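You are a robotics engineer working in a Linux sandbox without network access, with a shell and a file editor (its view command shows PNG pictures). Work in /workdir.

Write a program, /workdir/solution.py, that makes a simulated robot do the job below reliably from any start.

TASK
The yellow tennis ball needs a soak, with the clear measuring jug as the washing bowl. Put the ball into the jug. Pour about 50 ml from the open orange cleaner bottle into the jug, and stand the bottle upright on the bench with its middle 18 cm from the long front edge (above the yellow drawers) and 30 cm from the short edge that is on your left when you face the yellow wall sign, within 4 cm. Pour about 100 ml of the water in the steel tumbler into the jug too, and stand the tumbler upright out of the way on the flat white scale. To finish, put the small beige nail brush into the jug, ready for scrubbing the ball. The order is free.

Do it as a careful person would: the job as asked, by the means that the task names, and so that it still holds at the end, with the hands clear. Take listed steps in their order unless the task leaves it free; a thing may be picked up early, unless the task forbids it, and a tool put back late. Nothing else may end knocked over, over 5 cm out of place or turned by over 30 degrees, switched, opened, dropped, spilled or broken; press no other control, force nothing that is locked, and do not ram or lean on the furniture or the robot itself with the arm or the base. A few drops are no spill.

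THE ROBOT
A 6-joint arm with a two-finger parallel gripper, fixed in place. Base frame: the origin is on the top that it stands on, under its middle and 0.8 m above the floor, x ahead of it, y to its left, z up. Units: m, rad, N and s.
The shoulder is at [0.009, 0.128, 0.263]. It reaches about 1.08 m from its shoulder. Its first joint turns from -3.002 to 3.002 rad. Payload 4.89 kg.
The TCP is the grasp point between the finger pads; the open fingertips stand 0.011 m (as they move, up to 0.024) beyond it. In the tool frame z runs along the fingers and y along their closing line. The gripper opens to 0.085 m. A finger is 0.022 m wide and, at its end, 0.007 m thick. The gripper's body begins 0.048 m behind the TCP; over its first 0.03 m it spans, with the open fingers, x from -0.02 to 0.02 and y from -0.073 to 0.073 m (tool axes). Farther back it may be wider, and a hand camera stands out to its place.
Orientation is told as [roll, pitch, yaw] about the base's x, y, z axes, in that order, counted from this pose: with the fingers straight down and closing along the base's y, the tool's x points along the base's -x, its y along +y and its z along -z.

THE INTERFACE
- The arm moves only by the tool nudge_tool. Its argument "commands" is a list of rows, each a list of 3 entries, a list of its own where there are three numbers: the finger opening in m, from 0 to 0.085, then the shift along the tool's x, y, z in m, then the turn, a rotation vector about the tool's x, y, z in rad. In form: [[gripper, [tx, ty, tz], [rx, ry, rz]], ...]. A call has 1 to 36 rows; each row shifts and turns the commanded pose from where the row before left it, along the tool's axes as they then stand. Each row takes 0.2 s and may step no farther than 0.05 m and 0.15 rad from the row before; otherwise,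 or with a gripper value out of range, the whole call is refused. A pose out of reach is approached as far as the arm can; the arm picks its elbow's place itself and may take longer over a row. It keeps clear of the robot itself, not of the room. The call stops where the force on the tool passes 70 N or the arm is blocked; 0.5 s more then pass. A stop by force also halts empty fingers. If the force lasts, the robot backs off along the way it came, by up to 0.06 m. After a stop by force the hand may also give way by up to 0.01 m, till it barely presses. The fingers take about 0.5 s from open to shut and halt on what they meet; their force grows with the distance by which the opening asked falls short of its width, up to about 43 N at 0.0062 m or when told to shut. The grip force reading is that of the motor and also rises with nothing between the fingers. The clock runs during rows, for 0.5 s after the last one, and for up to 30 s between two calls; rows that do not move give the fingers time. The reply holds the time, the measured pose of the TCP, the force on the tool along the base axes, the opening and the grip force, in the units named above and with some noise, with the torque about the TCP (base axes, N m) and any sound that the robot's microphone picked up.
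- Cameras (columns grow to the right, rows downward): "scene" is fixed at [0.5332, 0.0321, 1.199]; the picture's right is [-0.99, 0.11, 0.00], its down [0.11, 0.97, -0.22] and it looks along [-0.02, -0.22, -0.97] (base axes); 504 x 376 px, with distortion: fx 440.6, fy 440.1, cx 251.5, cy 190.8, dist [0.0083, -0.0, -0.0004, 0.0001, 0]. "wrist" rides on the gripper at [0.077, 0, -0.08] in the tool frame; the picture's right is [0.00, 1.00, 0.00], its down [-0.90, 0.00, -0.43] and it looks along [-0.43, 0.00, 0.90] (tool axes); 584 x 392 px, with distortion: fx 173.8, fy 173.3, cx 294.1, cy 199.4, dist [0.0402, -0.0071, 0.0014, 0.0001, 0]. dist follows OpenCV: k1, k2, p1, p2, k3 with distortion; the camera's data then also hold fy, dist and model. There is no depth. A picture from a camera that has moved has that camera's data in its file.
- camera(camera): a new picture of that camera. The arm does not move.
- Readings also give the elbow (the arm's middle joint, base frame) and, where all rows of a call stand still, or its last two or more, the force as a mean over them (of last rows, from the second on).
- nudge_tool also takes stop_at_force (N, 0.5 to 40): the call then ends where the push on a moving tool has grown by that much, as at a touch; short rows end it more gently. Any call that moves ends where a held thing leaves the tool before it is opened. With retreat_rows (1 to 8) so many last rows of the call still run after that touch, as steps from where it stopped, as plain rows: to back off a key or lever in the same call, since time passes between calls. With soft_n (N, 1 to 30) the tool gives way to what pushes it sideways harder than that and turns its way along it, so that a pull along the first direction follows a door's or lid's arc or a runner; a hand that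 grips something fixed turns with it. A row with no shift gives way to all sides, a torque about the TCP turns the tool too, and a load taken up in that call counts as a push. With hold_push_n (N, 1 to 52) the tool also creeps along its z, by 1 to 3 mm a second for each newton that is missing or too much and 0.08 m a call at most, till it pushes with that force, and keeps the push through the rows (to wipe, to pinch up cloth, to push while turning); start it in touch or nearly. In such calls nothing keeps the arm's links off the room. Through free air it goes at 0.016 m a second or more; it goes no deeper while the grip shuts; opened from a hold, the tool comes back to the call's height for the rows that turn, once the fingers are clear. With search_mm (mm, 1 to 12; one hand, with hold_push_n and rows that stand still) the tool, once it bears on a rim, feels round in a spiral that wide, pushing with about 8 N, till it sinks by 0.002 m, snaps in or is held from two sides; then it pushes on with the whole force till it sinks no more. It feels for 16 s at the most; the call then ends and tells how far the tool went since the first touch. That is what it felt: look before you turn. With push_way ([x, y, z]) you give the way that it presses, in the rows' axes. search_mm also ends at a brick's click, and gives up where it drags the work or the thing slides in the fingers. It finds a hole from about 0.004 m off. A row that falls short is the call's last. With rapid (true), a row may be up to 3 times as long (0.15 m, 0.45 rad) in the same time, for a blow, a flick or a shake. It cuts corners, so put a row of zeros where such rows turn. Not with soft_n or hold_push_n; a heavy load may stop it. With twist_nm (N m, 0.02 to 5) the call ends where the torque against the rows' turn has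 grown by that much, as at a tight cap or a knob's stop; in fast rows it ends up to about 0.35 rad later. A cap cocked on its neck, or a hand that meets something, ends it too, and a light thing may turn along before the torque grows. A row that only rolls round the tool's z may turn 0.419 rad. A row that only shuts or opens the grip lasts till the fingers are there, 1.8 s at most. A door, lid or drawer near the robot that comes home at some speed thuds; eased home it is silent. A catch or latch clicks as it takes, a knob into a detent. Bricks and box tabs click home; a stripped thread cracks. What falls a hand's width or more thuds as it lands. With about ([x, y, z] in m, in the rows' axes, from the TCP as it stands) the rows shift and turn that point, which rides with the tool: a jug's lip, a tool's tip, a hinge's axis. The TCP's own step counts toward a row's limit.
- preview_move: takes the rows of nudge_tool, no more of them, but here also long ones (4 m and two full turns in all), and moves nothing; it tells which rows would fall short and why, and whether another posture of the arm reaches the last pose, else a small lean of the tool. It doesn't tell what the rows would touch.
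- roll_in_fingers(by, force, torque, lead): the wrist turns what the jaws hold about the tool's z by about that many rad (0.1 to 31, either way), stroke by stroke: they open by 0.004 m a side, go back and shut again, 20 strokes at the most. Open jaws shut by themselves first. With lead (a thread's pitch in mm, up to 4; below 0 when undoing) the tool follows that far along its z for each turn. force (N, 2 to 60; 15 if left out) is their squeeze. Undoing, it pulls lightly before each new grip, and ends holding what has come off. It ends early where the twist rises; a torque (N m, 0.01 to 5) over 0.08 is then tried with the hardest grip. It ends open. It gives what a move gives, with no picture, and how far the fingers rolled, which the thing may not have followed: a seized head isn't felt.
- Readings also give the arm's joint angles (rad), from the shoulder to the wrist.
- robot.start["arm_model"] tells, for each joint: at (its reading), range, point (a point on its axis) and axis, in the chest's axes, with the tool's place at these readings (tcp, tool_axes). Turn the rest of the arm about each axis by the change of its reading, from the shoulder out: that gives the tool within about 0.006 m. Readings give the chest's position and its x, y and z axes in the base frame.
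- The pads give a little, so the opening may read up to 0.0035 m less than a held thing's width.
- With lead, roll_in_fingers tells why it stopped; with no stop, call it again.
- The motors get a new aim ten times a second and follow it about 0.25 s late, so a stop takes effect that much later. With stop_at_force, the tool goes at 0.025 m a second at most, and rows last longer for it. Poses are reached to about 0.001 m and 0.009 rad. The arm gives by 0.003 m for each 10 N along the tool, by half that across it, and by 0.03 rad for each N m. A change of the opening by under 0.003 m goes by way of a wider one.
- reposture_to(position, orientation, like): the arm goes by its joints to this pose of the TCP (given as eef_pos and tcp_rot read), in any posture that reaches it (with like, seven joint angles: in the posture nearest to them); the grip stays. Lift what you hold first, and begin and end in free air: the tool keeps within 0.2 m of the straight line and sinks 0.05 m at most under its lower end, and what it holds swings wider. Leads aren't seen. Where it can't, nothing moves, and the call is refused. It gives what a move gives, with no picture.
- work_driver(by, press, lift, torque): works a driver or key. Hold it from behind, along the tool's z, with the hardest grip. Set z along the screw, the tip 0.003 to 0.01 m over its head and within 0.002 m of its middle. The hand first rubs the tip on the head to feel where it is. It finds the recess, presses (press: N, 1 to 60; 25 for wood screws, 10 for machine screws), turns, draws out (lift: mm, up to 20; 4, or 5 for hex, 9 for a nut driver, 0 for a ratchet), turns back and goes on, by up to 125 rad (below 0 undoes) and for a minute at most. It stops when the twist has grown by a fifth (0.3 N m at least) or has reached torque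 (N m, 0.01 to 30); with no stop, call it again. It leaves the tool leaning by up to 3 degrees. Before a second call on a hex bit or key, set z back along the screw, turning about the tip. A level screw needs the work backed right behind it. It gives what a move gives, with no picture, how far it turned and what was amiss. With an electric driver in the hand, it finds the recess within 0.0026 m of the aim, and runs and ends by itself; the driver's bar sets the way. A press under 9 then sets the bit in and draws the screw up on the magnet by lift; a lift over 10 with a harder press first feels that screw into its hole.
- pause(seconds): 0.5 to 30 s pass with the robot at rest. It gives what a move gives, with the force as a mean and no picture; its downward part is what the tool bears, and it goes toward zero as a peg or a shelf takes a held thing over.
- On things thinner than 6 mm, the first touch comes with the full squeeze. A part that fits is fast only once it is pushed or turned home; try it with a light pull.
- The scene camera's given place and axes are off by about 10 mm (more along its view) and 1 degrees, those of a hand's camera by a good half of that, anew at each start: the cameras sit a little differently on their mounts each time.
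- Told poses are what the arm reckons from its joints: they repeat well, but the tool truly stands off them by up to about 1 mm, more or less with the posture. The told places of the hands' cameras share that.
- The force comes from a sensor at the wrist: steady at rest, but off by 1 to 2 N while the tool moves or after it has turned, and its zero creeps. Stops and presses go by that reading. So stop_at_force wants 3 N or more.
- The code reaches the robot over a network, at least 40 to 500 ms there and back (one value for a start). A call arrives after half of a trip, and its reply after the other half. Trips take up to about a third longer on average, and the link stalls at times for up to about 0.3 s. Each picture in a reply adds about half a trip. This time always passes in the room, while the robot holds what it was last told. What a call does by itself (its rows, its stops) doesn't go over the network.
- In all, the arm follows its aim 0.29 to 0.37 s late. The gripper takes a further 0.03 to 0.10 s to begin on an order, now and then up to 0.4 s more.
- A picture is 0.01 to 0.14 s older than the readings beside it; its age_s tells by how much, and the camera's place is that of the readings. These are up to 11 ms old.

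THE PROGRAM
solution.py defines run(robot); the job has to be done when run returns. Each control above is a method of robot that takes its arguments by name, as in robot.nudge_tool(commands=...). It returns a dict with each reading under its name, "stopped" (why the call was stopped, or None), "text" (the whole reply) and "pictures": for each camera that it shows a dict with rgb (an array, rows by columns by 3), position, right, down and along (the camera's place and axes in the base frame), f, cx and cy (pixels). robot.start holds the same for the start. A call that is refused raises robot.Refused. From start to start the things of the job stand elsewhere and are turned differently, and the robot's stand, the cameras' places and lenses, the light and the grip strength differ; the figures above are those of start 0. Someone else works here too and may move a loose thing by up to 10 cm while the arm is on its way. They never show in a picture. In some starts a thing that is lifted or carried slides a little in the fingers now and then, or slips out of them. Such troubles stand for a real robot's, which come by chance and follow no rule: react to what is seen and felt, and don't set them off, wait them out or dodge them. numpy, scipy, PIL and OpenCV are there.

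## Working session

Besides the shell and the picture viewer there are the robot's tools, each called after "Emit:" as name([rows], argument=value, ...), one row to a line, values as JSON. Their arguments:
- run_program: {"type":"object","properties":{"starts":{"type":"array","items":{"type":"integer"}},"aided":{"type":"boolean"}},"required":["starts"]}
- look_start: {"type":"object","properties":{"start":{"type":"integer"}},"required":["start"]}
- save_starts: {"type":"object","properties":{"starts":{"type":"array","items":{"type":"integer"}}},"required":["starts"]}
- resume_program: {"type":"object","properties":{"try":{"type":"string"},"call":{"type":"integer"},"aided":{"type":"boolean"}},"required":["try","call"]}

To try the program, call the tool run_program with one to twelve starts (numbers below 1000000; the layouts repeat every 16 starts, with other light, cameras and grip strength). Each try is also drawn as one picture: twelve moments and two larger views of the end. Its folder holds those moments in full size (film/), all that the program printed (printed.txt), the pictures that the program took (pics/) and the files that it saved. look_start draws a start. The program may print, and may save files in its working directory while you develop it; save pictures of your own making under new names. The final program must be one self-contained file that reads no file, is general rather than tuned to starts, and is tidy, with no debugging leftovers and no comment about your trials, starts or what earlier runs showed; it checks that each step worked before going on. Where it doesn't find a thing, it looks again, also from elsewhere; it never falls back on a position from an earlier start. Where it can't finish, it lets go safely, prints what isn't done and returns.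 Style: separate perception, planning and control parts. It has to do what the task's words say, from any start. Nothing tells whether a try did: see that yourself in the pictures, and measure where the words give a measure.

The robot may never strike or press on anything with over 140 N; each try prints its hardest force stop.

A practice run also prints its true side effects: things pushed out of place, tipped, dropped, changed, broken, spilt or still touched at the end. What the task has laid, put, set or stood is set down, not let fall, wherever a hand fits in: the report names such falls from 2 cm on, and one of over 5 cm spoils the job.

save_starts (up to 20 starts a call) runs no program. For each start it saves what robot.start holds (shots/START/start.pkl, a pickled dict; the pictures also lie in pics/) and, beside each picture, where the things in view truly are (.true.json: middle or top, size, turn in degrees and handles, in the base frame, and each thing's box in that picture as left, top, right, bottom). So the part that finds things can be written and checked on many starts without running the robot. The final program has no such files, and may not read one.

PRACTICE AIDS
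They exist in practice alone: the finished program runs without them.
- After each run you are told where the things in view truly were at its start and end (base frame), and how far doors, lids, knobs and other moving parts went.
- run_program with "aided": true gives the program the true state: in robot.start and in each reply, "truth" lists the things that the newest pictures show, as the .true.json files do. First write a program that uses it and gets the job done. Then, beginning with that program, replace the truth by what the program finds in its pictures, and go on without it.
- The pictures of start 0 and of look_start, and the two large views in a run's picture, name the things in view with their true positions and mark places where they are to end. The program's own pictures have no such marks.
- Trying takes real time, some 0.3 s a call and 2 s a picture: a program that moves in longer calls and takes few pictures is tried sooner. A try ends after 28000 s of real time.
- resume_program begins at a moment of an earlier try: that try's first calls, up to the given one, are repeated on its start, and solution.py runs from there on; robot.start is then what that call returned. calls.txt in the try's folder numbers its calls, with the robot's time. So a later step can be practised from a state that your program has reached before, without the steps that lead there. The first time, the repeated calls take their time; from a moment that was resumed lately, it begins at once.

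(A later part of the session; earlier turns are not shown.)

```bash
cd /workdir && cat src/c_bench.py src/d_things.py
```

```text
# ======================================================================================
# Perception: the bench and the camera's mount
# ======================================================================================

BENCH_LENGTH, BENCH_DEPTH = 1.40, 0.76


@dataclass(frozen=True)
class Bench:
    """The top, told from its front left corner as seen by someone who faces the wall sign."""
    corner: np.ndarray
    front: np.ndarray  # level, from the wall toward the front edge

    @property
    def left(self):
        return np.cross(self.front, UP)

    def point(self, from_left, from_front):
        return self.corner - from_left * self.left - from_front * self.front

    def from_left(self, points):
        return (self.corner - points) @ self.left

    def from_front(self, points):
        return (self.corner - points) @ self.front

    def holds(self, points, margin=0.0):
        along, across = self.from_left(points), self.from_front(points)
        return ((along > margin) & (along < BENCH_LENGTH - margin)
                & (across > margin) & (across < BENCH_DEPTH - margin))

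    def cells(self, step):
        along, across, _ = np.moveaxis(grid((0, 0), (BENCH_LENGTH, BENCH_DEPTH), step), -1, 0)
        return self.point(along[..., None], across[..., None])


def grey_level(view, points):
    """The log brightness at these points, and whether they show something grey."""
    rgb = view.sample(view.rgb, points) + 2
    brightness = rgb.mean(-1)
    return np.log(brightness), view.sees(points) & (np.ptp(rgb, axis=-1) < 0.4 * brightness)


def find_front_edge(views):
    """The longest straight drop from the light top to the dark floor: its normal and offset."""
    step = 0.005
    cells = grid((-1.3, -1.3), (1.5, 1.3), step)
    points, headings = [], []
    for view in views:
        light, grey = grey_level(view, cells)
        slope = np.dstack([ndimage.gaussian_filter(light, 2, order=o) for o in ((1, 0), (0, 1))])
        steepness = np.linalg.norm(slope, axis=-1)
        edge = grey & (steepness > 0.06)
        outward = np.pad(-slope[edge] / steepness[edge, None], ((0, 0), (0, 1)))
        (inside, grey_in), (near, grey_near), (far, grey_far) = (
            grey_level(view, cells[edge] + way * outward) for way in (-0.02, 0.02, 0.07))
        drops = np.stack([inside - near, inside - far])
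        keep = grey_in & grey_near & grey_far & ((drops > 0.42) & (drops < 1.15)).all(0)
        weight = steepness[edge][keep]
        points.append(np.column_stack([cells[edge][keep], weight]))
        headings.append(np.arctan2(outward[keep, 1], outward[keep, 0]))
    points, headings = np.vstack(points), np.concatenate(headings)
    best = (0.0, 0.0, 0.0)
    for heading in np.arange(0, 360, 0.25) * DEG:
        chosen = points[np.abs(wrap(headings - heading)) < 10 * DEG]
        votes, bounds = np.histogram(chosen[:, :3] @ level(heading), 400, (0, 0.8),
                                     weights=chosen[:, 3])
        votes = ndimage.gaussian_filter1d(votes, 3)
        best = max(best, (votes.max(), heading, bounds[votes.argmax()] + 0.001))
    if best[0] < 1.0:
        raise Failure("the bench's front edge is not in sight")
    return level(best[1]), best[2]


def find_bench(views, front, offset):
    """Refines a rough front edge and finds the short edge on the left."""
    front, offset = find_front_edge([v for v in views if v.position @ front < offset - 0.08])
    left = np.cross(front, UP)
    along, across, _ = np.moveaxis(grid((0, 0.02), (BENCH_LENGTH + 0.1, 0.66), 0.003), -1, 0)
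    cells = along[..., None] * left + (offset - across[..., None]) * front
    drops, counts = np.zeros(along.shape), np.zeros(along.shape)
    for view in views:
        (inside, grey_in), (outside, grey_out) = (
            grey_level(view, cells + way * left) for way in (-0.008, 0.008))
        drops += grey_in * grey_out * np.clip(inside - outside, -0.3, 0.3)
        counts += grey_in * grey_out
    profile = ndimage.gaussian_filter1d((drops / np.maximum(counts, 2)).mean(1), 2)
    if profile.max() < 0.08:
        raise Failure("the bench's left edge is not in sight")
    return Bench(along[profile.argmax(), 0] * left + offset * front, front)


class Colours:
    """A view's colours relative to the bench top, which takes out exposure and colour cast."""

    def __init__(self, view, bench):
        self.view = view
        self.over_bench = bench.holds(view.on_plane(view.all_pixels()), 0.008)
        brightness = view.rgb.mean(-1)
        grey = view.clear & self.over_bench & (np.ptp(view.rgb, axis=-1) < 0.3 * brightness)
        grey &= brightness > 0.5 * np.percentile(brightness[view.clear], 90)
        if grey.sum() > 1500:
            usual = np.percentile(brightness[grey], 65)
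            view.camera.bench_colour = np.median(
                view.rgb[grey & (np.abs(brightness - usual) < 0.1 * usual)], axis=0)
        self.rgb = view.rgb / view.camera.bench_colour
        self.hue, self.saturation, self.value = cv2.split(
            cv2.cvtColor(self.rgb, cv2.COLOR_RGB2HSV))
        red, green, blue = cv2.split(np.log(cv2.GaussianBlur(self.rgb, (0, 0), 1) + 0.02))
        self.green_tint = green - (red + blue) / 2

    def bare_bench(self):
        return self.over_bench & (self.saturation < 0.12) & (np.abs(self.value - 0.97) < 0.35)


def bench_marks(view, cells):
    """Stains and scratches on the bare top, as a picture in the bench plane."""
    light, grey = grey_level(view, cells)
    if not grey.any():
        return np.zeros_like(light), grey
    smooth = cv2.GaussianBlur(light, (0, 0), 3)
    rough = cv2.GaussianBlur(np.abs(light - smooth), (0, 0), 1.5) > 0.07
    bare = grey & ~rough & (np.abs(smooth - np.percentile(light[grey], 60)) < 0.35)
    bare = ndimage.binary_erosion(bare, iterations=4)
    return np.clip(cv2.GaussianBlur(light, (0, 0), 0.8) - smooth, -0.04, 0.04) * bare, bare


def peak_of(scores):
    """The place of the highest score to a part of a cell, or None if it lies on the border."""
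    i, j = np.unravel_index(scores.argmax(), scores.shape)
    if not (0 < i < scores.shape[0] - 1 and 0 < j < scores.shape[1] - 1):
        return None
    lines = scores[i - 1:i + 2, j], scores[i, j - 1:j + 2]
    return np.array([i, j]) + [(a - c) / (2 * (a - 2 * b + c) - 1e-9) for a, b, c in lines]


def match_marks(views, bench, search, step=0.0025, size=28):
    """Pixel pairs that show the same spot of the top, as {(view, view): [pixels, pixels]}."""
    cells = bench.cells(step)
    marks = [bench_marks(view, cells) for view in views]
    directions = -step * np.array([bench.left, bench.front])
    matches = {}
    for i in range(search, cells.shape[0] - size - search, 18):
        for j in range(search, cells.shape[1] - size - search, 18):
            patch = np.s_[i:i + size, j:j + size]
            wider = np.s_[i - search:i + size + search, j - search:j + size + search]
            seen = [k for k, (_, bare) in enumerate(marks) if bare[patch].mean() > 0.7]
            spot = cells[i + size // 2, j + size // 2]
            for a, b in zip(seen, seen[1:] + seen[:1]):
                scores = cv2.matchTemplate(marks[b][0][wider], marks[a][0][patch],
                                           cv2.TM_CCOEFF_NORMED)
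                peak = peak_of(scores)
                if a != b and peak is not None and scores.max() > 0.45:
                    other = spot + (peak - search) @ directions
                    matches.setdefault((a, b), []).append(
                        [views[a].project(spot), views[b].project(other)])
    return {pair: np.array(pixels).swapaxes(0, 1) for pair, pixels in matches.items()}


def calibrate_mount(camera, views, bench):
    """Finds the mount error at which all views agree on the marks of the top."""
    spread = np.array([0.005] * 3 + [0.012] * 3)

    def misfit(error):
        for view in views:
            view.place(error)
        gaps = [views[a].on_plane(first) - views[b].on_plane(second)
                for (a, b), (first, second) in matches.items()]
        return np.concatenate([np.vstack(gaps)[:, :2].ravel(), 0.0005 * error / spread])

    for search, tolerances in ((12, (0.006, 0.002)), (4, (0.001,))):
        matches = match_marks(views, bench, search)
        if sum(pixels.shape[1] for pixels in matches.values()) < 30:
            raise Failure("too few marks on the bench to calibrate the hand's camera")
        for tolerance in tolerances:
            fit = optimize.least_squares(misfit, camera.mount_error, loss="cauchy",
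                                         f_scale=tolerance, x_scale=spread)
            camera.mount_error = fit.x
        for view in views:
            view.update()
    return np.median(np.abs(fit.fun)), len(fit.fun) // 2


# ======================================================================================
# Perception: the things of the job
# ======================================================================================

BALL_RADIUS = 0.033
BRUSH_SIZE = (0.095, 0.036, 0.034)
SCALE_SIZE = (0.22, 0.17, 0.018)
BOTTLE_HEIGHT, BOTTLE_MOUTH = 0.233, 0.0165
TUMBLER_HEIGHT, TUMBLER_FOOT, TUMBLER_RIM = 0.106, 0.026, 0.036
JUG_HEIGHT, JUG_FOOT, JUG_RIM = 0.145, 0.048, 0.06
JUG_HANDLE = np.array([[0.072, 0, 0.128], [0.084, 0, 0.126], [0.094, 0, 0.116], [0.096, 0, 0.1],
                       [0.095, 0, 0.085], [0.094, 0, 0.07], [0.092, 0, 0.055], [0.09, 0, 0.04]])
TALLEST_CLUTTER = 0.3


def ramp(values, low, high):
    """0 up to low and 1 from high on; falling where high is the smaller one."""
    return np.clip((values - low) / (high - low), 0, 1)


def band(values, low, high, soft):
    return ramp(values, low - soft, low) * ramp(values, high + soft, high)


def rounded_block(length, width, corner, bottom, top):
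    circle = ring(corner, 0.0, 16)
    outline = circle + np.sign(circle.round(9)) * [length / 2 - corner, width / 2 - corner, 0]
    return np.vstack([outline + bottom * UP, outline + top * UP])


def ball_likeness(c):
    return band(c.hue, 58, 72, 5) * ramp(c.saturation, 0.2, 0.75) * ramp(c.value, 0.3, 0.5), True


def brush_likeness(c):
    tone = band(c.hue, 29, 36, 4) * ramp(c.saturation, 0.12, 0.42) * ramp(c.saturation, 0.7, 0.55)
    return tone * ramp(c.value, 0.4, 0.8), True


def bottle_likeness(c):
    return ramp(c.hue, 34, 29) * ramp(c.saturation, 0.25, 0.8) * ramp(c.value, 0.06, 0.12), True


def tumbler_likeness(c):
    olive = ramp(c.green_tint, 0.005, 0.025) * ramp(c.saturation * c.value, 0.2, 0.12)
    return olive * ramp(c.value, 0.85, 0.55), c.over_bench


def jug_likeness(c):
    bare = ndimage.binary_erosion(c.bare_bench(), iterations=2)
    return np.clip(c.green_tint / 0.013, -0.5, 1.5), bare


def scale_likeness(c):
    white = ramp(c.value, 1.0, 1.3) * ramp(c.saturation, 0.25, 0.15)
    return ndimage.grey_closing(white, 15), True


@dataclass(frozen=True)
class Kind:
    """What a thing looks like. Its own axes stand on the bench, with x along its length."""
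    name: str
    hulls: list  # convex bodies that make up the outline
    core: np.ndarray  # points that are inside it however it is turned
    likeness: object  # Colours -> (how much each pixel looks like it, where that can be told)
    turns: int = 0  # the turns to start a search from; none for a round thing


BALL = Kind("ball", [np.vstack([ring(BALL_RADIUS * math.sin(a), BALL_RADIUS * (1 - math.cos(a)), 32)
                                for a in np.linspace(0.1, math.pi - 0.1, 16)])],
            ring(0.02, BALL_RADIUS, 6), ball_likeness)
BRUSH = Kind("brush", [rounded_block(*BRUSH_SIZE[:2], 0.012, 0.014, BRUSH_SIZE[2] - 0.001)],
             ring(0.012, 0.028, 6), brush_likeness, 6)
BOTTLE = Kind("bottle",
              [np.vstack([ring(a, z, 32, b) for z, a, b in (
                  (0.003, 0.047, 0.029), (0.02, 0.05, 0.031), (0.15, 0.05, 0.031),
                  (0.18, 0.038, 0.026), (0.21, 0.018, 0.017))]),
               np.vstack([ring(BOTTLE_MOUTH, 0.2), ring(BOTTLE_MOUTH, BOTTLE_HEIGHT)])],
              np.vstack([ring(0.012, z, 3) for z in (0.02, 0.14, 0.17, 0.2, 0.22)]),
              bottle_likeness, 4)
TUMBLER = Kind("tumbler",
               [np.vstack([ring(TUMBLER_FOOT, 0.0, 32), ring(TUMBLER_RIM, TUMBLER_HEIGHT, 32)])],
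               np.vstack([ring(0.018, 0.015, 4), ring(0.022, 0.05, 4), ring(0.026, 0.1, 6)]),
               tumbler_likeness)
JUG = Kind("jug", [np.vstack([ring(JUG_FOOT, 0.0, 40), ring(JUG_RIM, JUG_HEIGHT, 40)])],
           np.vstack([ring(0.035, 0.01, 6), ring(0.04, 0.07, 6), ring(0.048, 0.135, 8)]),
           jug_likeness)
SCALE = Kind("scale", [rounded_block(*SCALE_SIZE[:2], 0.015, 0.008, SCALE_SIZE[2])],
             np.vstack([ring(0.035, SCALE_SIZE[2], 6), ring(0.07, SCALE_SIZE[2], 12)]),
             scale_likeness, 6)


@dataclass(frozen=True)
class Thing:
    """A thing where it stands. The match is the share of its outline that the pictures show."""
    kind: Kind
    foot: np.ndarray
    yaw: float = 0.0
    match: float = 0.0

    def to_base(self, own_points):
        return self.foot + own_points @ turn(self.yaw * UP).T

    def to_own(self, points):
        return (points - self.foot) @ turn(self.yaw * UP)

    def hulls(self):
        return [self.to_base(hull) for hull in self.kind.hulls]


def outline(view, hulls, spacing=0.005):
    """The points that draw the bodies' outline in a view, and its outward normals in pixels."""
    polygons, points, normals = [], [], []
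    for hull in hulls:
        pixels = view.project(hull).astype(np.float32)
        order = cv2.convexHull(pixels, returnPoints=False)[:, 0]
        corners = hull[np.append(order, order[0])]
        way = np.append(0, np.cumsum(np.linalg.norm(np.diff(corners, axis=0), axis=1)))
        stations = np.arange(0, way[-1], spacing)
        line = np.column_stack([np.interp(stations, way, corners[:, i]) for i in range(3)])
        tangent = view.project(np.roll(line, -1, 0)) - view.project(np.roll(line, 1, 0))
        tangent /= np.linalg.norm(tangent, axis=1, keepdims=True) + 1e-9
        polygons.append(pixels[order])
        points.append(line)
        normals.append(tangent[:, ::-1] * [1, -1])
    points, normals = np.vstack(points), np.vstack(normals)
    if len(hulls) > 1:
        outside = [all(cv2.pointPolygonTest(p, tuple(pixel), False) < 0 for p in polygons)
                   for pixel in view.project(points) + 1.5 * normals]
        points, normals = points[outside], normals[outside]
    return points, normals


class Finder:
    """Finds one kind of thing in a set of views by fitting its outline to them."""

    def __init__(self, kind, colours):
        self.kind = kind
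        self.views = [c.view for c in colours]
        self.images = []
        for c in colours:
            likeness, known = kind.likeness(c)
            self.images.append(np.dstack([likeness, known & c.view.clear]).astype(np.float32))

    def search(self, cells, count=4):
        """The best match among the spots where the colours of all views agree most."""
        votes = np.zeros(cells.shape[:2])
        weights = np.zeros(cells.shape[:2])
        for view, image in zip(self.views, self.images):
            likeness, known = np.moveaxis(view.sample(image, cells[:, :, None] + self.kind.core),
                                          -1, 0)
            votes += (np.minimum(likeness, 1) * known).mean(-1)
            weights += known.mean(-1)
        votes = ndimage.gaussian_filter(votes / (weights + 0.15 * len(self.views)), 0.8)
        peaks = np.argwhere(votes == ndimage.maximum_filter(votes, 7))
        peaks = sorted(map(tuple, peaks), key=lambda peak: -votes[peak])[:count]
        found = []
        for peak in (p for p in peaks if votes[p] >= 0.5 * votes[peaks[0]]):
            yaws = np.arange(max(self.kind.turns, 1)) * math.pi / max(self.kind.turns, 1)
            reach = max(0.024, 0.5 * self.kind.hulls[0][:, 0].max())
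            rough = [self.fit(Thing(self.kind, cells[peak], yaw), reach) for yaw in yaws]
            found.append(self.refine(max(rough, key=lambda thing: thing.match)))
        return max(found, key=lambda thing: thing.match)

    def refine(self, thing):
        for reach in (0.016, 0.008, 0.004):
            thing = self.fit(thing, reach)
        return thing

    def fit(self, thing, reach):
        """Moves a thing by about this reach at most, to where its outline has most contrast."""
        half, side = 12, 4
        offsets = np.arange(-half - side, half + side + 1) * reach / half
        kernel = np.concatenate([-np.ones(side), [0], np.ones(side)]) / side
        contrasts, slopes, counted = [], [], 0.0
        for view, image in zip(self.views, self.images):
            if view.depth(np.vstack(thing.hulls())).min() < 0.01:
                continue
            points, normals = outline(view, thing.hulls())
            pixels = view.project(points)
            scale = np.maximum(view.focal[0] / view.depth(points), 2.0 * half / side / reach)
            across = (offsets * scale[:, None])[..., None] * normals[:, None]
            likeness, known = np.moveaxis(sample_pixels(image, pixels[:, None] + across), -1, 0)
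            usable = ndimage.minimum_filter1d(known, len(kernel))[:, side:-side] > 0.99
            contrasts.append(ndimage.convolve1d(likeness, kernel)[:, side:-side] * usable)
            counted += usable[:, half].sum()
            moves = [[1, 0, 0], [0, 1, 0]]
            if self.kind.turns:
                moves.append(np.cross(UP, points - thing.foot) / 0.05)
            slopes.append(np.column_stack([
                ((view.project(points + 1e-4 * np.array(move)) - pixels) * normals).sum(1)
                for move in moves]) * (half / 1e-4 / scale[:, None]))
        if counted < 15:
            return replace(thing, match=0.0)
        contrasts, slopes = np.vstack(contrasts), np.vstack(slopes)
        rows = np.arange(len(slopes))

        def mismatch(move):
            return -ndimage.map_coordinates(contrasts, [rows, half + slopes @ move], order=1).sum()

        count = slopes.shape[1]
        simplex = np.vstack([np.zeros(count), 0.4 * np.eye(count)]) - 0.1
        best = optimize.minimize(mismatch, np.zeros(count), method="Nelder-Mead", options={
            "initial_simplex": simplex, "xatol": 0.01, "fatol": 1.0})
        x, y, spin = np.append(best.x, 0)[:3] * reach
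        return Thing(self.kind, thing.foot + [x, y, 0], thing.yaw + spin / 0.05,
                     -best.fun / (counted + 10))


def handle_heading(jug, colours):
    """Which way the jug's handle points: where its tint shows outside the body's outline."""
    headings = np.arange(0, 360, 5) * DEG
    points = np.array([jug.foot + level(h) * JUG_HANDLE[:, :1] + UP * JUG_HANDLE[:, 2:]
                       for h in headings])
    votes, weights = np.zeros(len(headings)), np.zeros(len(headings))
    for c in colours:
        likeness, known = jug_likeness(c)
        known = (known & c.view.clear).astype(np.uint8)
        body = cv2.convexHull(c.view.project(jug.hulls()[0]).round().astype(np.int32))
        cv2.fillConvexPoly(known, body, 0)
        seen = c.view.sample(ndimage.minimum_filter(known, 3), points)
        votes += (c.view.sample(likeness, points) * seen).sum(1)
        weights += seen.sum(1)
    return headings[np.argmax(votes / (weights + 10))]


def carve(views, backdrops, cells, step):
    """The height on each cell up to which the views do not look past whatever stands there."""
    heights = np.zeros(cells.shape[:2])
    standing = np.ones(cells.shape[:2], bool)
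    for z in np.arange(step / 2, TALLEST_CLUTTER, step):
        points = cells[standing] + z * UP
        past = sum(view.sample(backdrop, points) for view, backdrop in zip(views, backdrops))
        standing[standing] = past < np.maximum(1.5, 0.22 * sum(v.sees(points) for v in views))
        heights[standing] = z + step / 2
        if not standing.any():
            break
    return heights


def clutter_heights(colours, bench, step):
    """A height map of all that stands on the bench.

    Outlines alone put a tent over a flat thing. Such a thing is known by hiding none of the
    bench around it, and then counts as a low backdrop.
    """
    cells = bench.cells(step)
    views = [c.view for c in colours]
    plain = [c.view.clear & (c.saturation < 0.2) & (c.value > 0.42) for c in colours]
    plain = [ndimage.minimum_filter(ndimage.binary_opening(p, iterations=3), 2) for p in plain]
    in_sight = np.array([view.sees(cells) for view in views])
    bare = np.array([view.sample(p, cells) > 0.5 for view, p in zip(views, plain)])
    hidden = (in_sight & ~bare).sum(0) / np.maximum(in_sight.sum(0), 1)
    patches, count = ndimage.label(hidden > 0.7)
    flat = np.zeros(hidden.shape, bool)
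    for patch in (patches == label for label in range(1, count + 1)):
        way = ndimage.distance_transform_edt(~patch) * step
        if patch.sum() * step ** 2 > 0.02 and hidden[(way > 0.01) & (way < 0.02)].mean() < 0.15:
            flat |= way < 0.01
    for view, backdrop in zip(views, plain):
        spots = view.on_plane(view.all_pixels())
        index = np.dstack([bench.from_front(spots), bench.from_left(spots)]) / step
        backdrop |= view.clear & (sample_pixels(flat, index) > 0.5)
    heights = carve(views, [p.astype(np.float32) for p in plain], cells, step)
    return np.maximum(ndimage.grey_opening(heights, 2), 0.025 * flat)
```

```bash
cd /workdir && cat src/e_held.py src/g_plan.py
```

```text
# ======================================================================================
# Perception: what the hand holds, and the liquids
# ======================================================================================

@dataclass(frozen=True)
class Load:
    """A held thing: its foot and its axes in the tool frame."""
    kind: Kind
    foot: np.ndarray
    axes: np.ndarray

    @classmethod
    def taken(cls, thing, pose):
        """A thing as it lies between the shut fingers, which centre it and turn it their way."""
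        pose = replace(pose, cant=0.0)
        foot = pose.to_tool(thing.foot) * [1, 0, 1]
        return cls(thing.kind, foot, pose.axes.T @ turn(pose.heading * UP))

    @property
    def upright_lean(self):
        """The lean of the hand at which the thing stands upright."""
        return math.atan2(self.axes[0, 2], -self.axes[2, 2])

    def to_tool(self, own_points):
        return self.foot + own_points @ self.axes.T

    def moved(self, change):
        """Shifted in the fingers, then pitched and rolled about the grasp point."""
        rotation = turn([change[4], change[3], 0.0])
        return Load(self.kind, rotation @ self.foot + change[:3], rotation @ self.axes)

    def hulls(self):
        return [self.to_tool(hull) for hull in self.kind.hulls]

    def standing(self, place, heading):
        """The hand pose that stands the thing on a place."""
        return Pose.putting(self.foot, place, heading, self.upright_lean)


def snap(view, curve, edges, start, spread, windows):
    """Fits a closed curve, given as points by curve(values), to the edges in a picture.

    edges(pixels, normals, offsets) tells the edge strength at those offsets along the normals.
    The values are kept near their start by their spread. The search narrows by the windows,
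    in pixels. Gives the values and the share of the visible curve that lies on an edge.
    """
    values = np.array(start, float)
    for window in windows:
        pixels = view.project(curve(values))
        tangents = np.roll(pixels, -1, 0) - np.roll(pixels, 1, 0)
        normals = tangents[:, ::-1] * [1, -1] / (np.linalg.norm(tangents, axis=1)[:, None] + 1e-9)
        normals *= np.sign(((pixels - pixels.mean(0)) * normals).sum())
        offsets = np.arange(-window - 3, window + 3.1, 0.5)
        across = pixels[:, None] + offsets[:, None] * normals[:, None]
        visible = ndimage.minimum_filter1d(sample_pixels(view.clear, across), 9) > 0.99
        strength = edges(across) * visible * (np.abs(offsets) <= window)
        best = np.clip((strength / (1 + (offsets / window) ** 2)).argmax(1), 1, len(offsets) - 2)
        before, peak, after = (strength[np.arange(len(best)), best + k] for k in (-1, 0, 1))
        found = offsets[best] + np.clip(
            0.25 * (before - after) / np.minimum(before - 2 * peak + after, -1e-9), -0.5, 0.5)
        weights = np.clip(peak, 0, 1)

        def misses(trial):
            return ((view.project(curve(trial)) - pixels) * normals).sum(1) - found

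        def misfit(trial):
            tolerance = max(0.5, window / 6)
            miss = misses(trial) / tolerance
            robust = np.sign(miss) * np.sqrt(weights * np.log1p(miss ** 2))
            return np.append(robust, (trial - start) / spread)

        values = optimize.least_squares(misfit, values, x_scale=spread, max_nfev=30).x
    on_edge = (np.abs(misses(values)) < 1.2) & (weights > 0.25)
    return values, on_edge.sum() / (visible[:, len(offsets) // 2].sum() + 5)


def colour_edges(view, usual):
    """Edge strength as the change of the log colour, as a share of the usual change."""
    logs = np.log(cv2.GaussianBlur(view.rgb, (0, 0), 0.8) + 10)

    def edges(across):
        slope = ndimage.gaussian_filter1d(sample_pixels(logs, across), 1.5, axis=1, order=1)
        return np.linalg.norm(slope, axis=-1) / usual
    return edges


def falling_edges(image, usual):
    """Edge strength as the outward drop of an image, as a share of the usual drop."""
    def edges(across):
        return -ndimage.gaussian_filter1d(sample_pixels(image, across), 2, axis=1, order=1) / usual
    return edges


def mouth_in_hand(view, load):
    """The held bottle as the rim of its mouth shows it, or None if the rim is not found."""
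    rim = ring(BOTTLE_MOUTH, BOTTLE_HEIGHT, 90)
    edges = colour_edges(view, 0.04)
    spread = np.array([0.004, 0.003, 0.004, 0.1, 0.03])
    down = -0.008 * load.axes[:, 2]
    best, top = None, 0.7
    for pitch, slides in product((0, 7, -7, 14, -14), (0, 1, -1, 2)):
        guess = load.moved(np.append(slides * down, [pitch * DEG, 0]))
        change, share = snap(view, lambda c: view.from_tool(guess.moved(c).to_tool(rim)), edges,
                             np.zeros(5), spread, (24, 12, 6, 3, 2))
        if share > top:
            best, top = guess.moved(change), share
        if top > 0.88:
            break
    return best


# ======================================================================================
# Planning
# ======================================================================================

MAP_STEP = 0.005
ROOMY = 0.04  # more clearance than this makes no pose better
LINK_RADIUS, TRUNK_RADIUS = 0.06, 0.11
ROBOT_PLATE = np.array([[x, y, z] for x in (-0.25, 0.13) for y in (-0.24, 0.14) for z in (0, 0.11)])
CAMERA_BODY = np.array([[x, y, z] for x in (0.03, 0.102) for y in (-0.03, 0.03)
                        for z in (-0.125, -0.078)])
APPROACH = (0.2, 0.14, 0.09, 0.045)  # the hand looks at a thing from these distances
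LIFT = 0.17


@dataclass(frozen=True)
class Posture:
    joints: np.ndarray
    links: np.ndarray  # points on the middle line of the forearm and the wrist
    trunk: np.ndarray  # points on the middle line of the column and the upper arm


class Kinematics:
    """Closed-form postures of the arm, with the elbow up."""

    def __init__(self, start):
        model = start["arm_model"]
        points = np.array(model["point"]) + start["chest position"]
        axes = np.array(model["axis"])
        self.pivot = points[0]
        self.upper_arm = np.linalg.norm(np.cross(points[3] - points[1], axes[1]))
        self.forearm = np.linalg.norm(np.cross(points[4] - points[3], axes[1]))
        self.side_offset = (points[5] - points[0]) @ axes[1]
        self.wrist_link = abs((points[6] - points[5]) @ axes[5])
        self.hand_length = (np.add(model["tcp"], start["chest position"]) - points[5]) @ axes[6]
        self.ranges = np.array(model["range"])[[0, 1, 3, 4, 5, 6]] + [0.08, -0.08]
        self.ranges[2] = 0.4, 2.68  # keeps the elbow from stretching and from folding

    def solve(self, pose):
        """The posture for a hand pose, or None if it is out of reach."""
        axes = pose.axes
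        along = axes[:, 2]
        wrist = pose.position - self.hand_length * along - self.pivot
        radius = math.hypot(wrist[0], wrist[1])
        if radius < self.side_offset + 0.05:
            return None
        base = bearing(wrist) - math.asin(self.side_offset / radius)
        out, side = level(base), level(base + math.pi / 2)
        bend = math.acos(side @ along)
        back = side * math.cos(bend) - along
        pitch = math.atan2(back @ out, back[2])
        link = out * math.cos(pitch) - UP * math.sin(pitch)
        knuckle = wrist - self.wrist_link * link
        r, z = knuckle @ out, knuckle[2]
        cosine = (r * r + z * z - self.upper_arm ** 2 - self.forearm ** 2) / (
            2 * self.upper_arm * self.forearm)
        if abs(cosine) > 1 or r < 0.08:
            return None
        elbow = math.acos(cosine)
        shoulder = math.atan2(r, z) - math.atan2(self.forearm * math.sin(elbow),
                                                 self.upper_arm + self.forearm * cosine)
        roll = math.atan2(axes[:, 0] @ np.cross(link, along), -axes[:, 0] @ link)
        joints = np.array([base, shoulder, elbow, shoulder + elbow - pitch, bend, roll])
        if (joints < self.ranges[:, 0]).any() or (joints > self.ranges[:, 1]).any():
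            return None
        chain = [self.upper_arm * (out * math.sin(shoulder) + UP * math.cos(shoulder)),
                 out * r + UP * z, knuckle, wrist, wrist + 0.09 * along]
        trunk = np.vstack([np.linspace(-self.pivot[2] * UP, 0.05 * UP, 8),
                           np.linspace(0, chain[0], 11) + self.side_offset * side])
        links = np.linspace(chain[:-1], chain[1:], 7).reshape(-1, 3)
        return Posture(joints, self.pivot + links, self.pivot + trunk)

    def unwound(self, pose):
        """The same pose with the heading that the last joint reaches without passing its stop."""
        wrist = pose.position - self.hand_length * pose.axes[:, 2] - self.pivot
        radius = max(math.hypot(wrist[0], wrist[1]), self.side_offset)
        base = bearing(wrist) - math.asin(self.side_offset / radius)
        return replace(pose, heading=base + (pose.heading - base) % math.tau)


def surface_points(hulls, spacing=0.012):
    """A thinned-out cloud of the corners of convex bodies and of the lines between them."""
    points = []
    for hull in hulls:
        count = min(int(np.linalg.norm(np.ptp(hull, axis=0)) / spacing) + 2, 12)
        few = hull[::1 + len(hull) // 40]
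        points += [hull, np.linspace(few[:, None], few[None, :], count).reshape(-1, 3)]
    points = np.vstack(points)
    return points[np.unique(np.round(points / spacing), axis=0, return_index=True)[1]]


class Solid:
    """A convex body that tells a lower bound of the distance to it."""

    def __init__(self, corners):
        self.faces = np.unique(spatial.ConvexHull(corners).equations.round(4), axis=0)
        self.centre = corners.mean(0)
        self.radius = np.linalg.norm(corners - self.centre, axis=1).max()

    def distances(self, points):
        ways = np.linalg.norm(points - self.centre, axis=1) - self.radius
        near = ways < 0.1
        ways[near] = (points[near] @ self.faces[:, :3].T + self.faces[:, 3]).max(1)
        return ways


def solids_of(thing):
    hulls = thing.hulls()
    if thing.kind is JUG:
        hulls.append(thing.to_base(np.vstack([JUG_HANDLE + [0.004, y, 0] for y in (-0.012, 0.012)]
                                             + [[[-0.072, 0, JUG_HEIGHT]]])))
    return [Solid(hull) for hull in hulls]


class Room:
    """All that the arm has to keep clear of: walls, clutter and the things of the job."""

    def __init__(self, bench, heights, things):
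        self.bench = bench
        self.things, self.solids = {}, {}
        self.plate = Solid(ROBOT_PLATE)
        cells = bench.cells(MAP_STEP).reshape(-1, 3) + 0.016 * UP
        known = self.plate.distances(cells) < 0.015
        for thing in things:
            self.note(thing)
            margin = 0.025 if thing.kind.name in GRIPS else 0.012
            known |= self.solids[thing.kind.name][0].distances(cells) < margin
        heights = np.where(known.reshape(heights.shape), 0, heights)
        heights = ndimage.grey_closing(ndimage.grey_opening(heights, 3), 6)
        levels = np.arange(0, TALLEST_CLUTTER + 0.06, MAP_STEP)
        free = levels >= 1.1 * heights[..., None]
        self.field = MAP_STEP * np.where(free, ndimage.distance_transform_edt(free) - 0.5,
                                         0.5 - ndimage.distance_transform_edt(~free))

    def note(self, thing):
        self.things[thing.kind.name] = thing
        self.solids[thing.kind.name] = solids_of(thing)

    def forget(self, kind):
        self.solids.pop(kind.name, None)

    def distances(self, points, ignore=()):
        """How far these points are from the nearest obstacle, the bench top aside."""
        along, across = self.bench.from_left(points), self.bench.from_front(points)
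        index = np.array([along, across, points[:, 2]]) / MAP_STEP
        inside = np.clip(index, 0, np.array(self.field.shape)[:, None] - 1)
        mapped = ndimage.map_coordinates(self.field, inside, order=1)
        beyond = np.linalg.norm(index - inside, axis=0) * MAP_STEP
        ways = [np.where(beyond > 0, np.hypot(mapped, beyond), mapped),
                along, BENCH_DEPTH - 0.02 - across, self.plate.distances(points)]
        ignored = [kind.name for kind in ignore]
        ways += [solid.distances(points) for name, solids in self.solids.items()
                 if name not in ignored for solid in solids]
        return np.min(ways, axis=0)


@dataclass(frozen=True)
class Grip:
    """How a kind of thing is taken."""
    height: float  # of the grasp point
    leans: tuple  # in degrees, the best first
    opening: float  # on the way in and out
    squeeze: float  # the opening that is asked while it is held
    widths: tuple  # the opening that is read while it is held
    shorts: tuple = (0.0,)  # how far the grasp point may stay short of the thing's axis
    cants: tuple = (0,)  # in degrees


GRIPS = {
    "bottle": Grip(0.148, (58,), FULL_OPENING, 0.0, (0.052, 0.067)),
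    "tumbler": Grip(0.077, (35,), FULL_OPENING, 0.0, (0.056, 0.074)),
    "ball": Grip(0.035, (0, 15, 30, 45), FULL_OPENING, 0.05, (0.05, 0.067)),
    "brush": Grip(0.032, (0, 15, 30, 45), 0.056, 0.0, (0.028, 0.044), (0.0, 0.02, -0.02),
                  (0, 12, -12, 24, -24)),
}


def line(start, goal, pivot=np.zeros(3)):
    """Poses that take a point of the tool along a straight line while the hand turns evenly."""
    ends = [np.append(pose.to_base(pivot), pose.angles) for pose in (start, goal)]
    count = int((np.abs(ends[1] - ends[0]) / [0.02, 0.02, 0.02, 0.1, 0.05, 0.05]).max()) + 2
    return [Pose.putting(pivot, row[:3], *row[3:]) for row in np.linspace(*ends, count)]


def swing(start, goal, pivot):
    """Poses that swing round the arm's first joint from one pose to another."""
    ends = [np.array([bearing(p.position - pivot), distance(p.position, pivot), p.position[2],
                      *p.angles]) for p in (start, goal)]
    count = int((np.abs(ends[1] - ends[0]) / [0.04, 0.025, 0.025, 0.12, 0.1, 0.1]).max()) + 2
    return [Pose(at_height(pivot + radius * level(angle), z), *angles)
            for angle, radius, z, *angles in np.linspace(*ends, count)]


class Planner:
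    """Chooses hand poses and routes that are in reach and keep clear of the room."""

    HEADINGS = np.arange(0, 360, 10) * DEG

    def __init__(self, kinematics, room):
        self.kinematics, self.room = kinematics, room

    @staticmethod
    def body(opening, load=None):
        """Points of the hand and of what it holds, in the tool frame."""
        return surface_points(hand_hulls(opening) + [CAMERA_BODY] + (load.hulls() if load else []))

    def clearance(self, poses, body, ignore=(), enough=-1.0):
        """The least clearance over some poses; -1 where one is out of reach or under enough."""
        least = 1.0
        for pose in poses:
            posture = self.kinematics.solve(pose)
            if posture is None:
                return -1.0
            points = pose.to_base(body)
            off_trunk = spatial.distance.cdist(points, posture.trunk).min() - TRUNK_RADIUS
            if off_trunk < 0:
                return -1.0
            least = min(least, self.room.distances(points, ignore).min(), off_trunk + 0.015,
                        self.room.distances(posture.links).min() - LINK_RADIUS,
                        posture.links[:, 2].min() - LINK_RADIUS)
            if least < enough:
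                return -1.0
        return least

    def best(self, options, body, ignore, what):
        """The best of some (poses, cost) options: the roomiest, with its cost taken off."""
        rooms, worths = [-0.008, 0.015, ROOMY], [-0.054, 0.015, ROOMY]
        winner, top = None, -1.0
        for poses, cost in sorted(options, key=lambda option: option[1]):
            if ROOMY - cost <= top:
                break
            room = self.clearance(poses, body, ignore, np.interp(top + cost, worths, rooms))
            if room > -1 and np.interp(room, rooms, worths) - cost > top:
                winner, top = poses, np.interp(room, rooms, worths) - cost
        if winner is None:
            raise Failure(f"there is no room to {what}")
        return winner

    def effort(self, pose, now):
        """A small cost for turning the hand far and for ending near the last joint's stop."""
        pose = self.kinematics.unwound(pose)
        from_stop = abs(wrap(pose.heading - bearing(pose.position - self.kinematics.pivot) + 0.2))
        return 0.002 * abs(pose.heading - now.heading) + 0.01 * max(0.5 - from_stop, 0)

    def route(self, start, goal, body):
        """Paths that lead up, across and down, at the lowest height that is roomy."""
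        goal = self.kinematics.unwound(goal)
        at_ends = min(self.clearance([pose], body) for pose in (start, goal))
        found, top = None, min(0.005, at_ends - 0.005)
        for z in np.arange(min(start.position[2], goal.position[2]), 0.6, 0.03):
            first, last = start.raised_to(z), goal.raised_to(z)
            up, down = line(start, first), line(last, goal)
            if self.clearance(up + down, body) < min(0.01, at_ends - 0.003):
                break
            for across in self.crossings(first, last):
                room = self.clearance(across, body, enough=top)
                if room > max(top, -1) and self.unbroken(across):
                    found, top = [up, across, down], room
                    if top >= ROOMY:
                        return found
        if found is None:
            raise Failure("there is no free way for the hand")
        return found

    def crossings(self, first, last):
        """A plain swing, and swings by way of a distance at which the hand can turn any way."""
        pivot = self.kinematics.pivot
        z = max(first.position[2], last.position[2])
        inner = [replace(pose, position=at_height(
            pivot + 0.5 * level(bearing(pose.position - pivot)), z)) for pose in (first, last)]
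        turned = [Pose(pose.position, *other.angles) for pose, other in zip(inner, inner[::-1])]
        for stops in ([], turned[:1], turned[1:], inner):
            poses = [first, *stops, last]
            yield [first] + [pose for a, b in zip(poses, poses[1:])
                             for pose in swing(a, b, pivot)[1:]]

    def unbroken(self, path):
        rolls = [self.kinematics.solve(pose).joints[-1] for pose in path]
        return np.abs(np.diff(rolls)).max() < 1

    def look(self, spot, targets, view, now):
        """The pose that puts the camera at a spot and shows it most of the target points."""
        options = []
        for heading in self.HEADINGS[::2]:
            for lean in np.array([0, 12, 25, 38]) * DEG:
                pose = Pose.putting(CAMERA_IN_TOOL, spot, heading, lean)
                seen = view.sees(view.from_tool(pose.to_tool(targets)))
                options.append(([pose], 0.05 * (1 - seen.mean()) + self.effort(pose, now)))
        return self.best(options, self.body(FULL_OPENING), (), "look from there")[0]

    @staticmethod
    def ways_in(pose, cost):
        """Options that lead to a pose: the pose, the points of its approach, and a lift."""
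        for slope, share in product({min(pose.lean, 35 * DEG), pose.lean / 3}, (1.0, 0.7)):
            poses = [pose.backed_off(share * way, slope) for way in (0,) + APPROACH + (0.02,)]
            poses += [pose.shifted(rise * UP) for rise in (0.05, 0.1, LIFT)]
            yield poses, cost + 0.015 * (min(pose.lean, 35 * DEG) - slope) + 0.02 * (1 - share)

    def grasp(self, thing, now):
        """A grasp, and the shifts from it to the points of its approach, the farthest first."""
        grip = GRIPS[thing.kind.name]
        headings = (thing.yaw, thing.yaw + math.pi) if thing.kind.turns else self.HEADINGS
        options = []
        for heading, lean, cant, short in product(headings, grip.leans, grip.cants, grip.shorts):
            height = grip.height + 2e-4 * abs(cant)
            pose = self.kinematics.unwound(Pose(thing.foot + height * UP - short * level(heading),
                                                heading, lean * DEG, cant * DEG))
            options += self.ways_in(pose, self.effort(pose, now) + 0.3 * abs(short)
                                    + 2e-4 * abs(lean - grip.leans[0]) + 7e-4 * abs(cant))
        grasp, *approach = self.best(options, self.body(grip.opening), [thing.kind],
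                                     f"take the {thing.kind.name}")
        return grasp, [pose.position - grasp.position for pose in approach[:len(APPROACH)]]

    def set_down(self, load, place, now, ignore=()):
        """The pose that stands a load on a place, and the shift that takes the hand off it."""
        options = []
        for heading in self.HEADINGS:
            pose = self.kinematics.unwound(load.standing(place, heading))
            options += self.ways_in(pose, self.effort(pose, now))
        pose, clear, *_ = self.best(options, self.body(FULL_OPENING), ignore,
                                    f"stand the {load.kind.name}")
        return pose, clear.position - pose.position

    def release(self, load, jug, now):
        """The pose that holds a load as deep in the jug as the hand's knuckles let it."""
        middle = np.vstack(load.hulls()).mean(0) * [1, 0, 0]
        place = at_height(jug.foot, JUG_HEIGHT - 0.012)
        options = []
        for heading in self.HEADINGS:
            pose = self.kinematics.unwound(Pose.putting(middle, place, heading, 0.0))
            options.append(([pose, pose.shifted(0.12 * UP)], self.effort(pose, now)))
        return self.best(options, self.body(FULL_OPENING), [JUG], "reach into the jug")[0]


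class Pour:
    """The hand poses that tilt a held vessel about its lip, just above the jug."""

    GAP = 0.02

    def __init__(self, load, lip, jug, heading):
        self.load, self.lip, self.jug, self.heading = load, lip, jug, heading
        self.own_points = surface_points(load.kind.hulls + [lip[None]])
        self.hand_points = surface_points(hand_hulls(0.065))

    def pose(self, tilt):
        spot = at_height(self.jug.foot - 0.012 * level(self.heading), 0)
        pose = Pose.putting(self.load.to_tool(self.lip), spot, self.heading,
                            self.load.upright_lean - tilt)
        points = pose.to_base(np.vstack([self.load.to_tool(self.own_points), self.hand_points]))
        beyond_rim = np.linalg.norm((points - self.jug.foot)[:, :2], axis=1) - JUG_RIM - 0.04
        needed = JUG_HEIGHT + self.GAP - np.clip(beyond_rim, 0, 0.02) - points[:, 2]
        return pose.shifted(needed.max() * UP)

    def path(self, first, last):
        count = int(abs(last - first) / (2 * DEG)) + 2
        return [self.pose(tilt) for tilt in np.linspace(first, last, count)]

    @classmethod
    def plan(cls, planner, load, lip, jug, steepest, now):
        pour = cls(load, lip, jug, 0.0)
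        options = []
        for pour.heading in planner.HEADINGS:
            poses = [pour.pose(tilt) for tilt in np.linspace(0, steepest, 7)]
            options.append((poses, planner.effort(poses[0], now)))
        poses = planner.best(options, planner.body(0.065, load), [JUG], "pour")
        pour.heading = planner.kinematics.unwound(poses[0]).heading
        return pour
```

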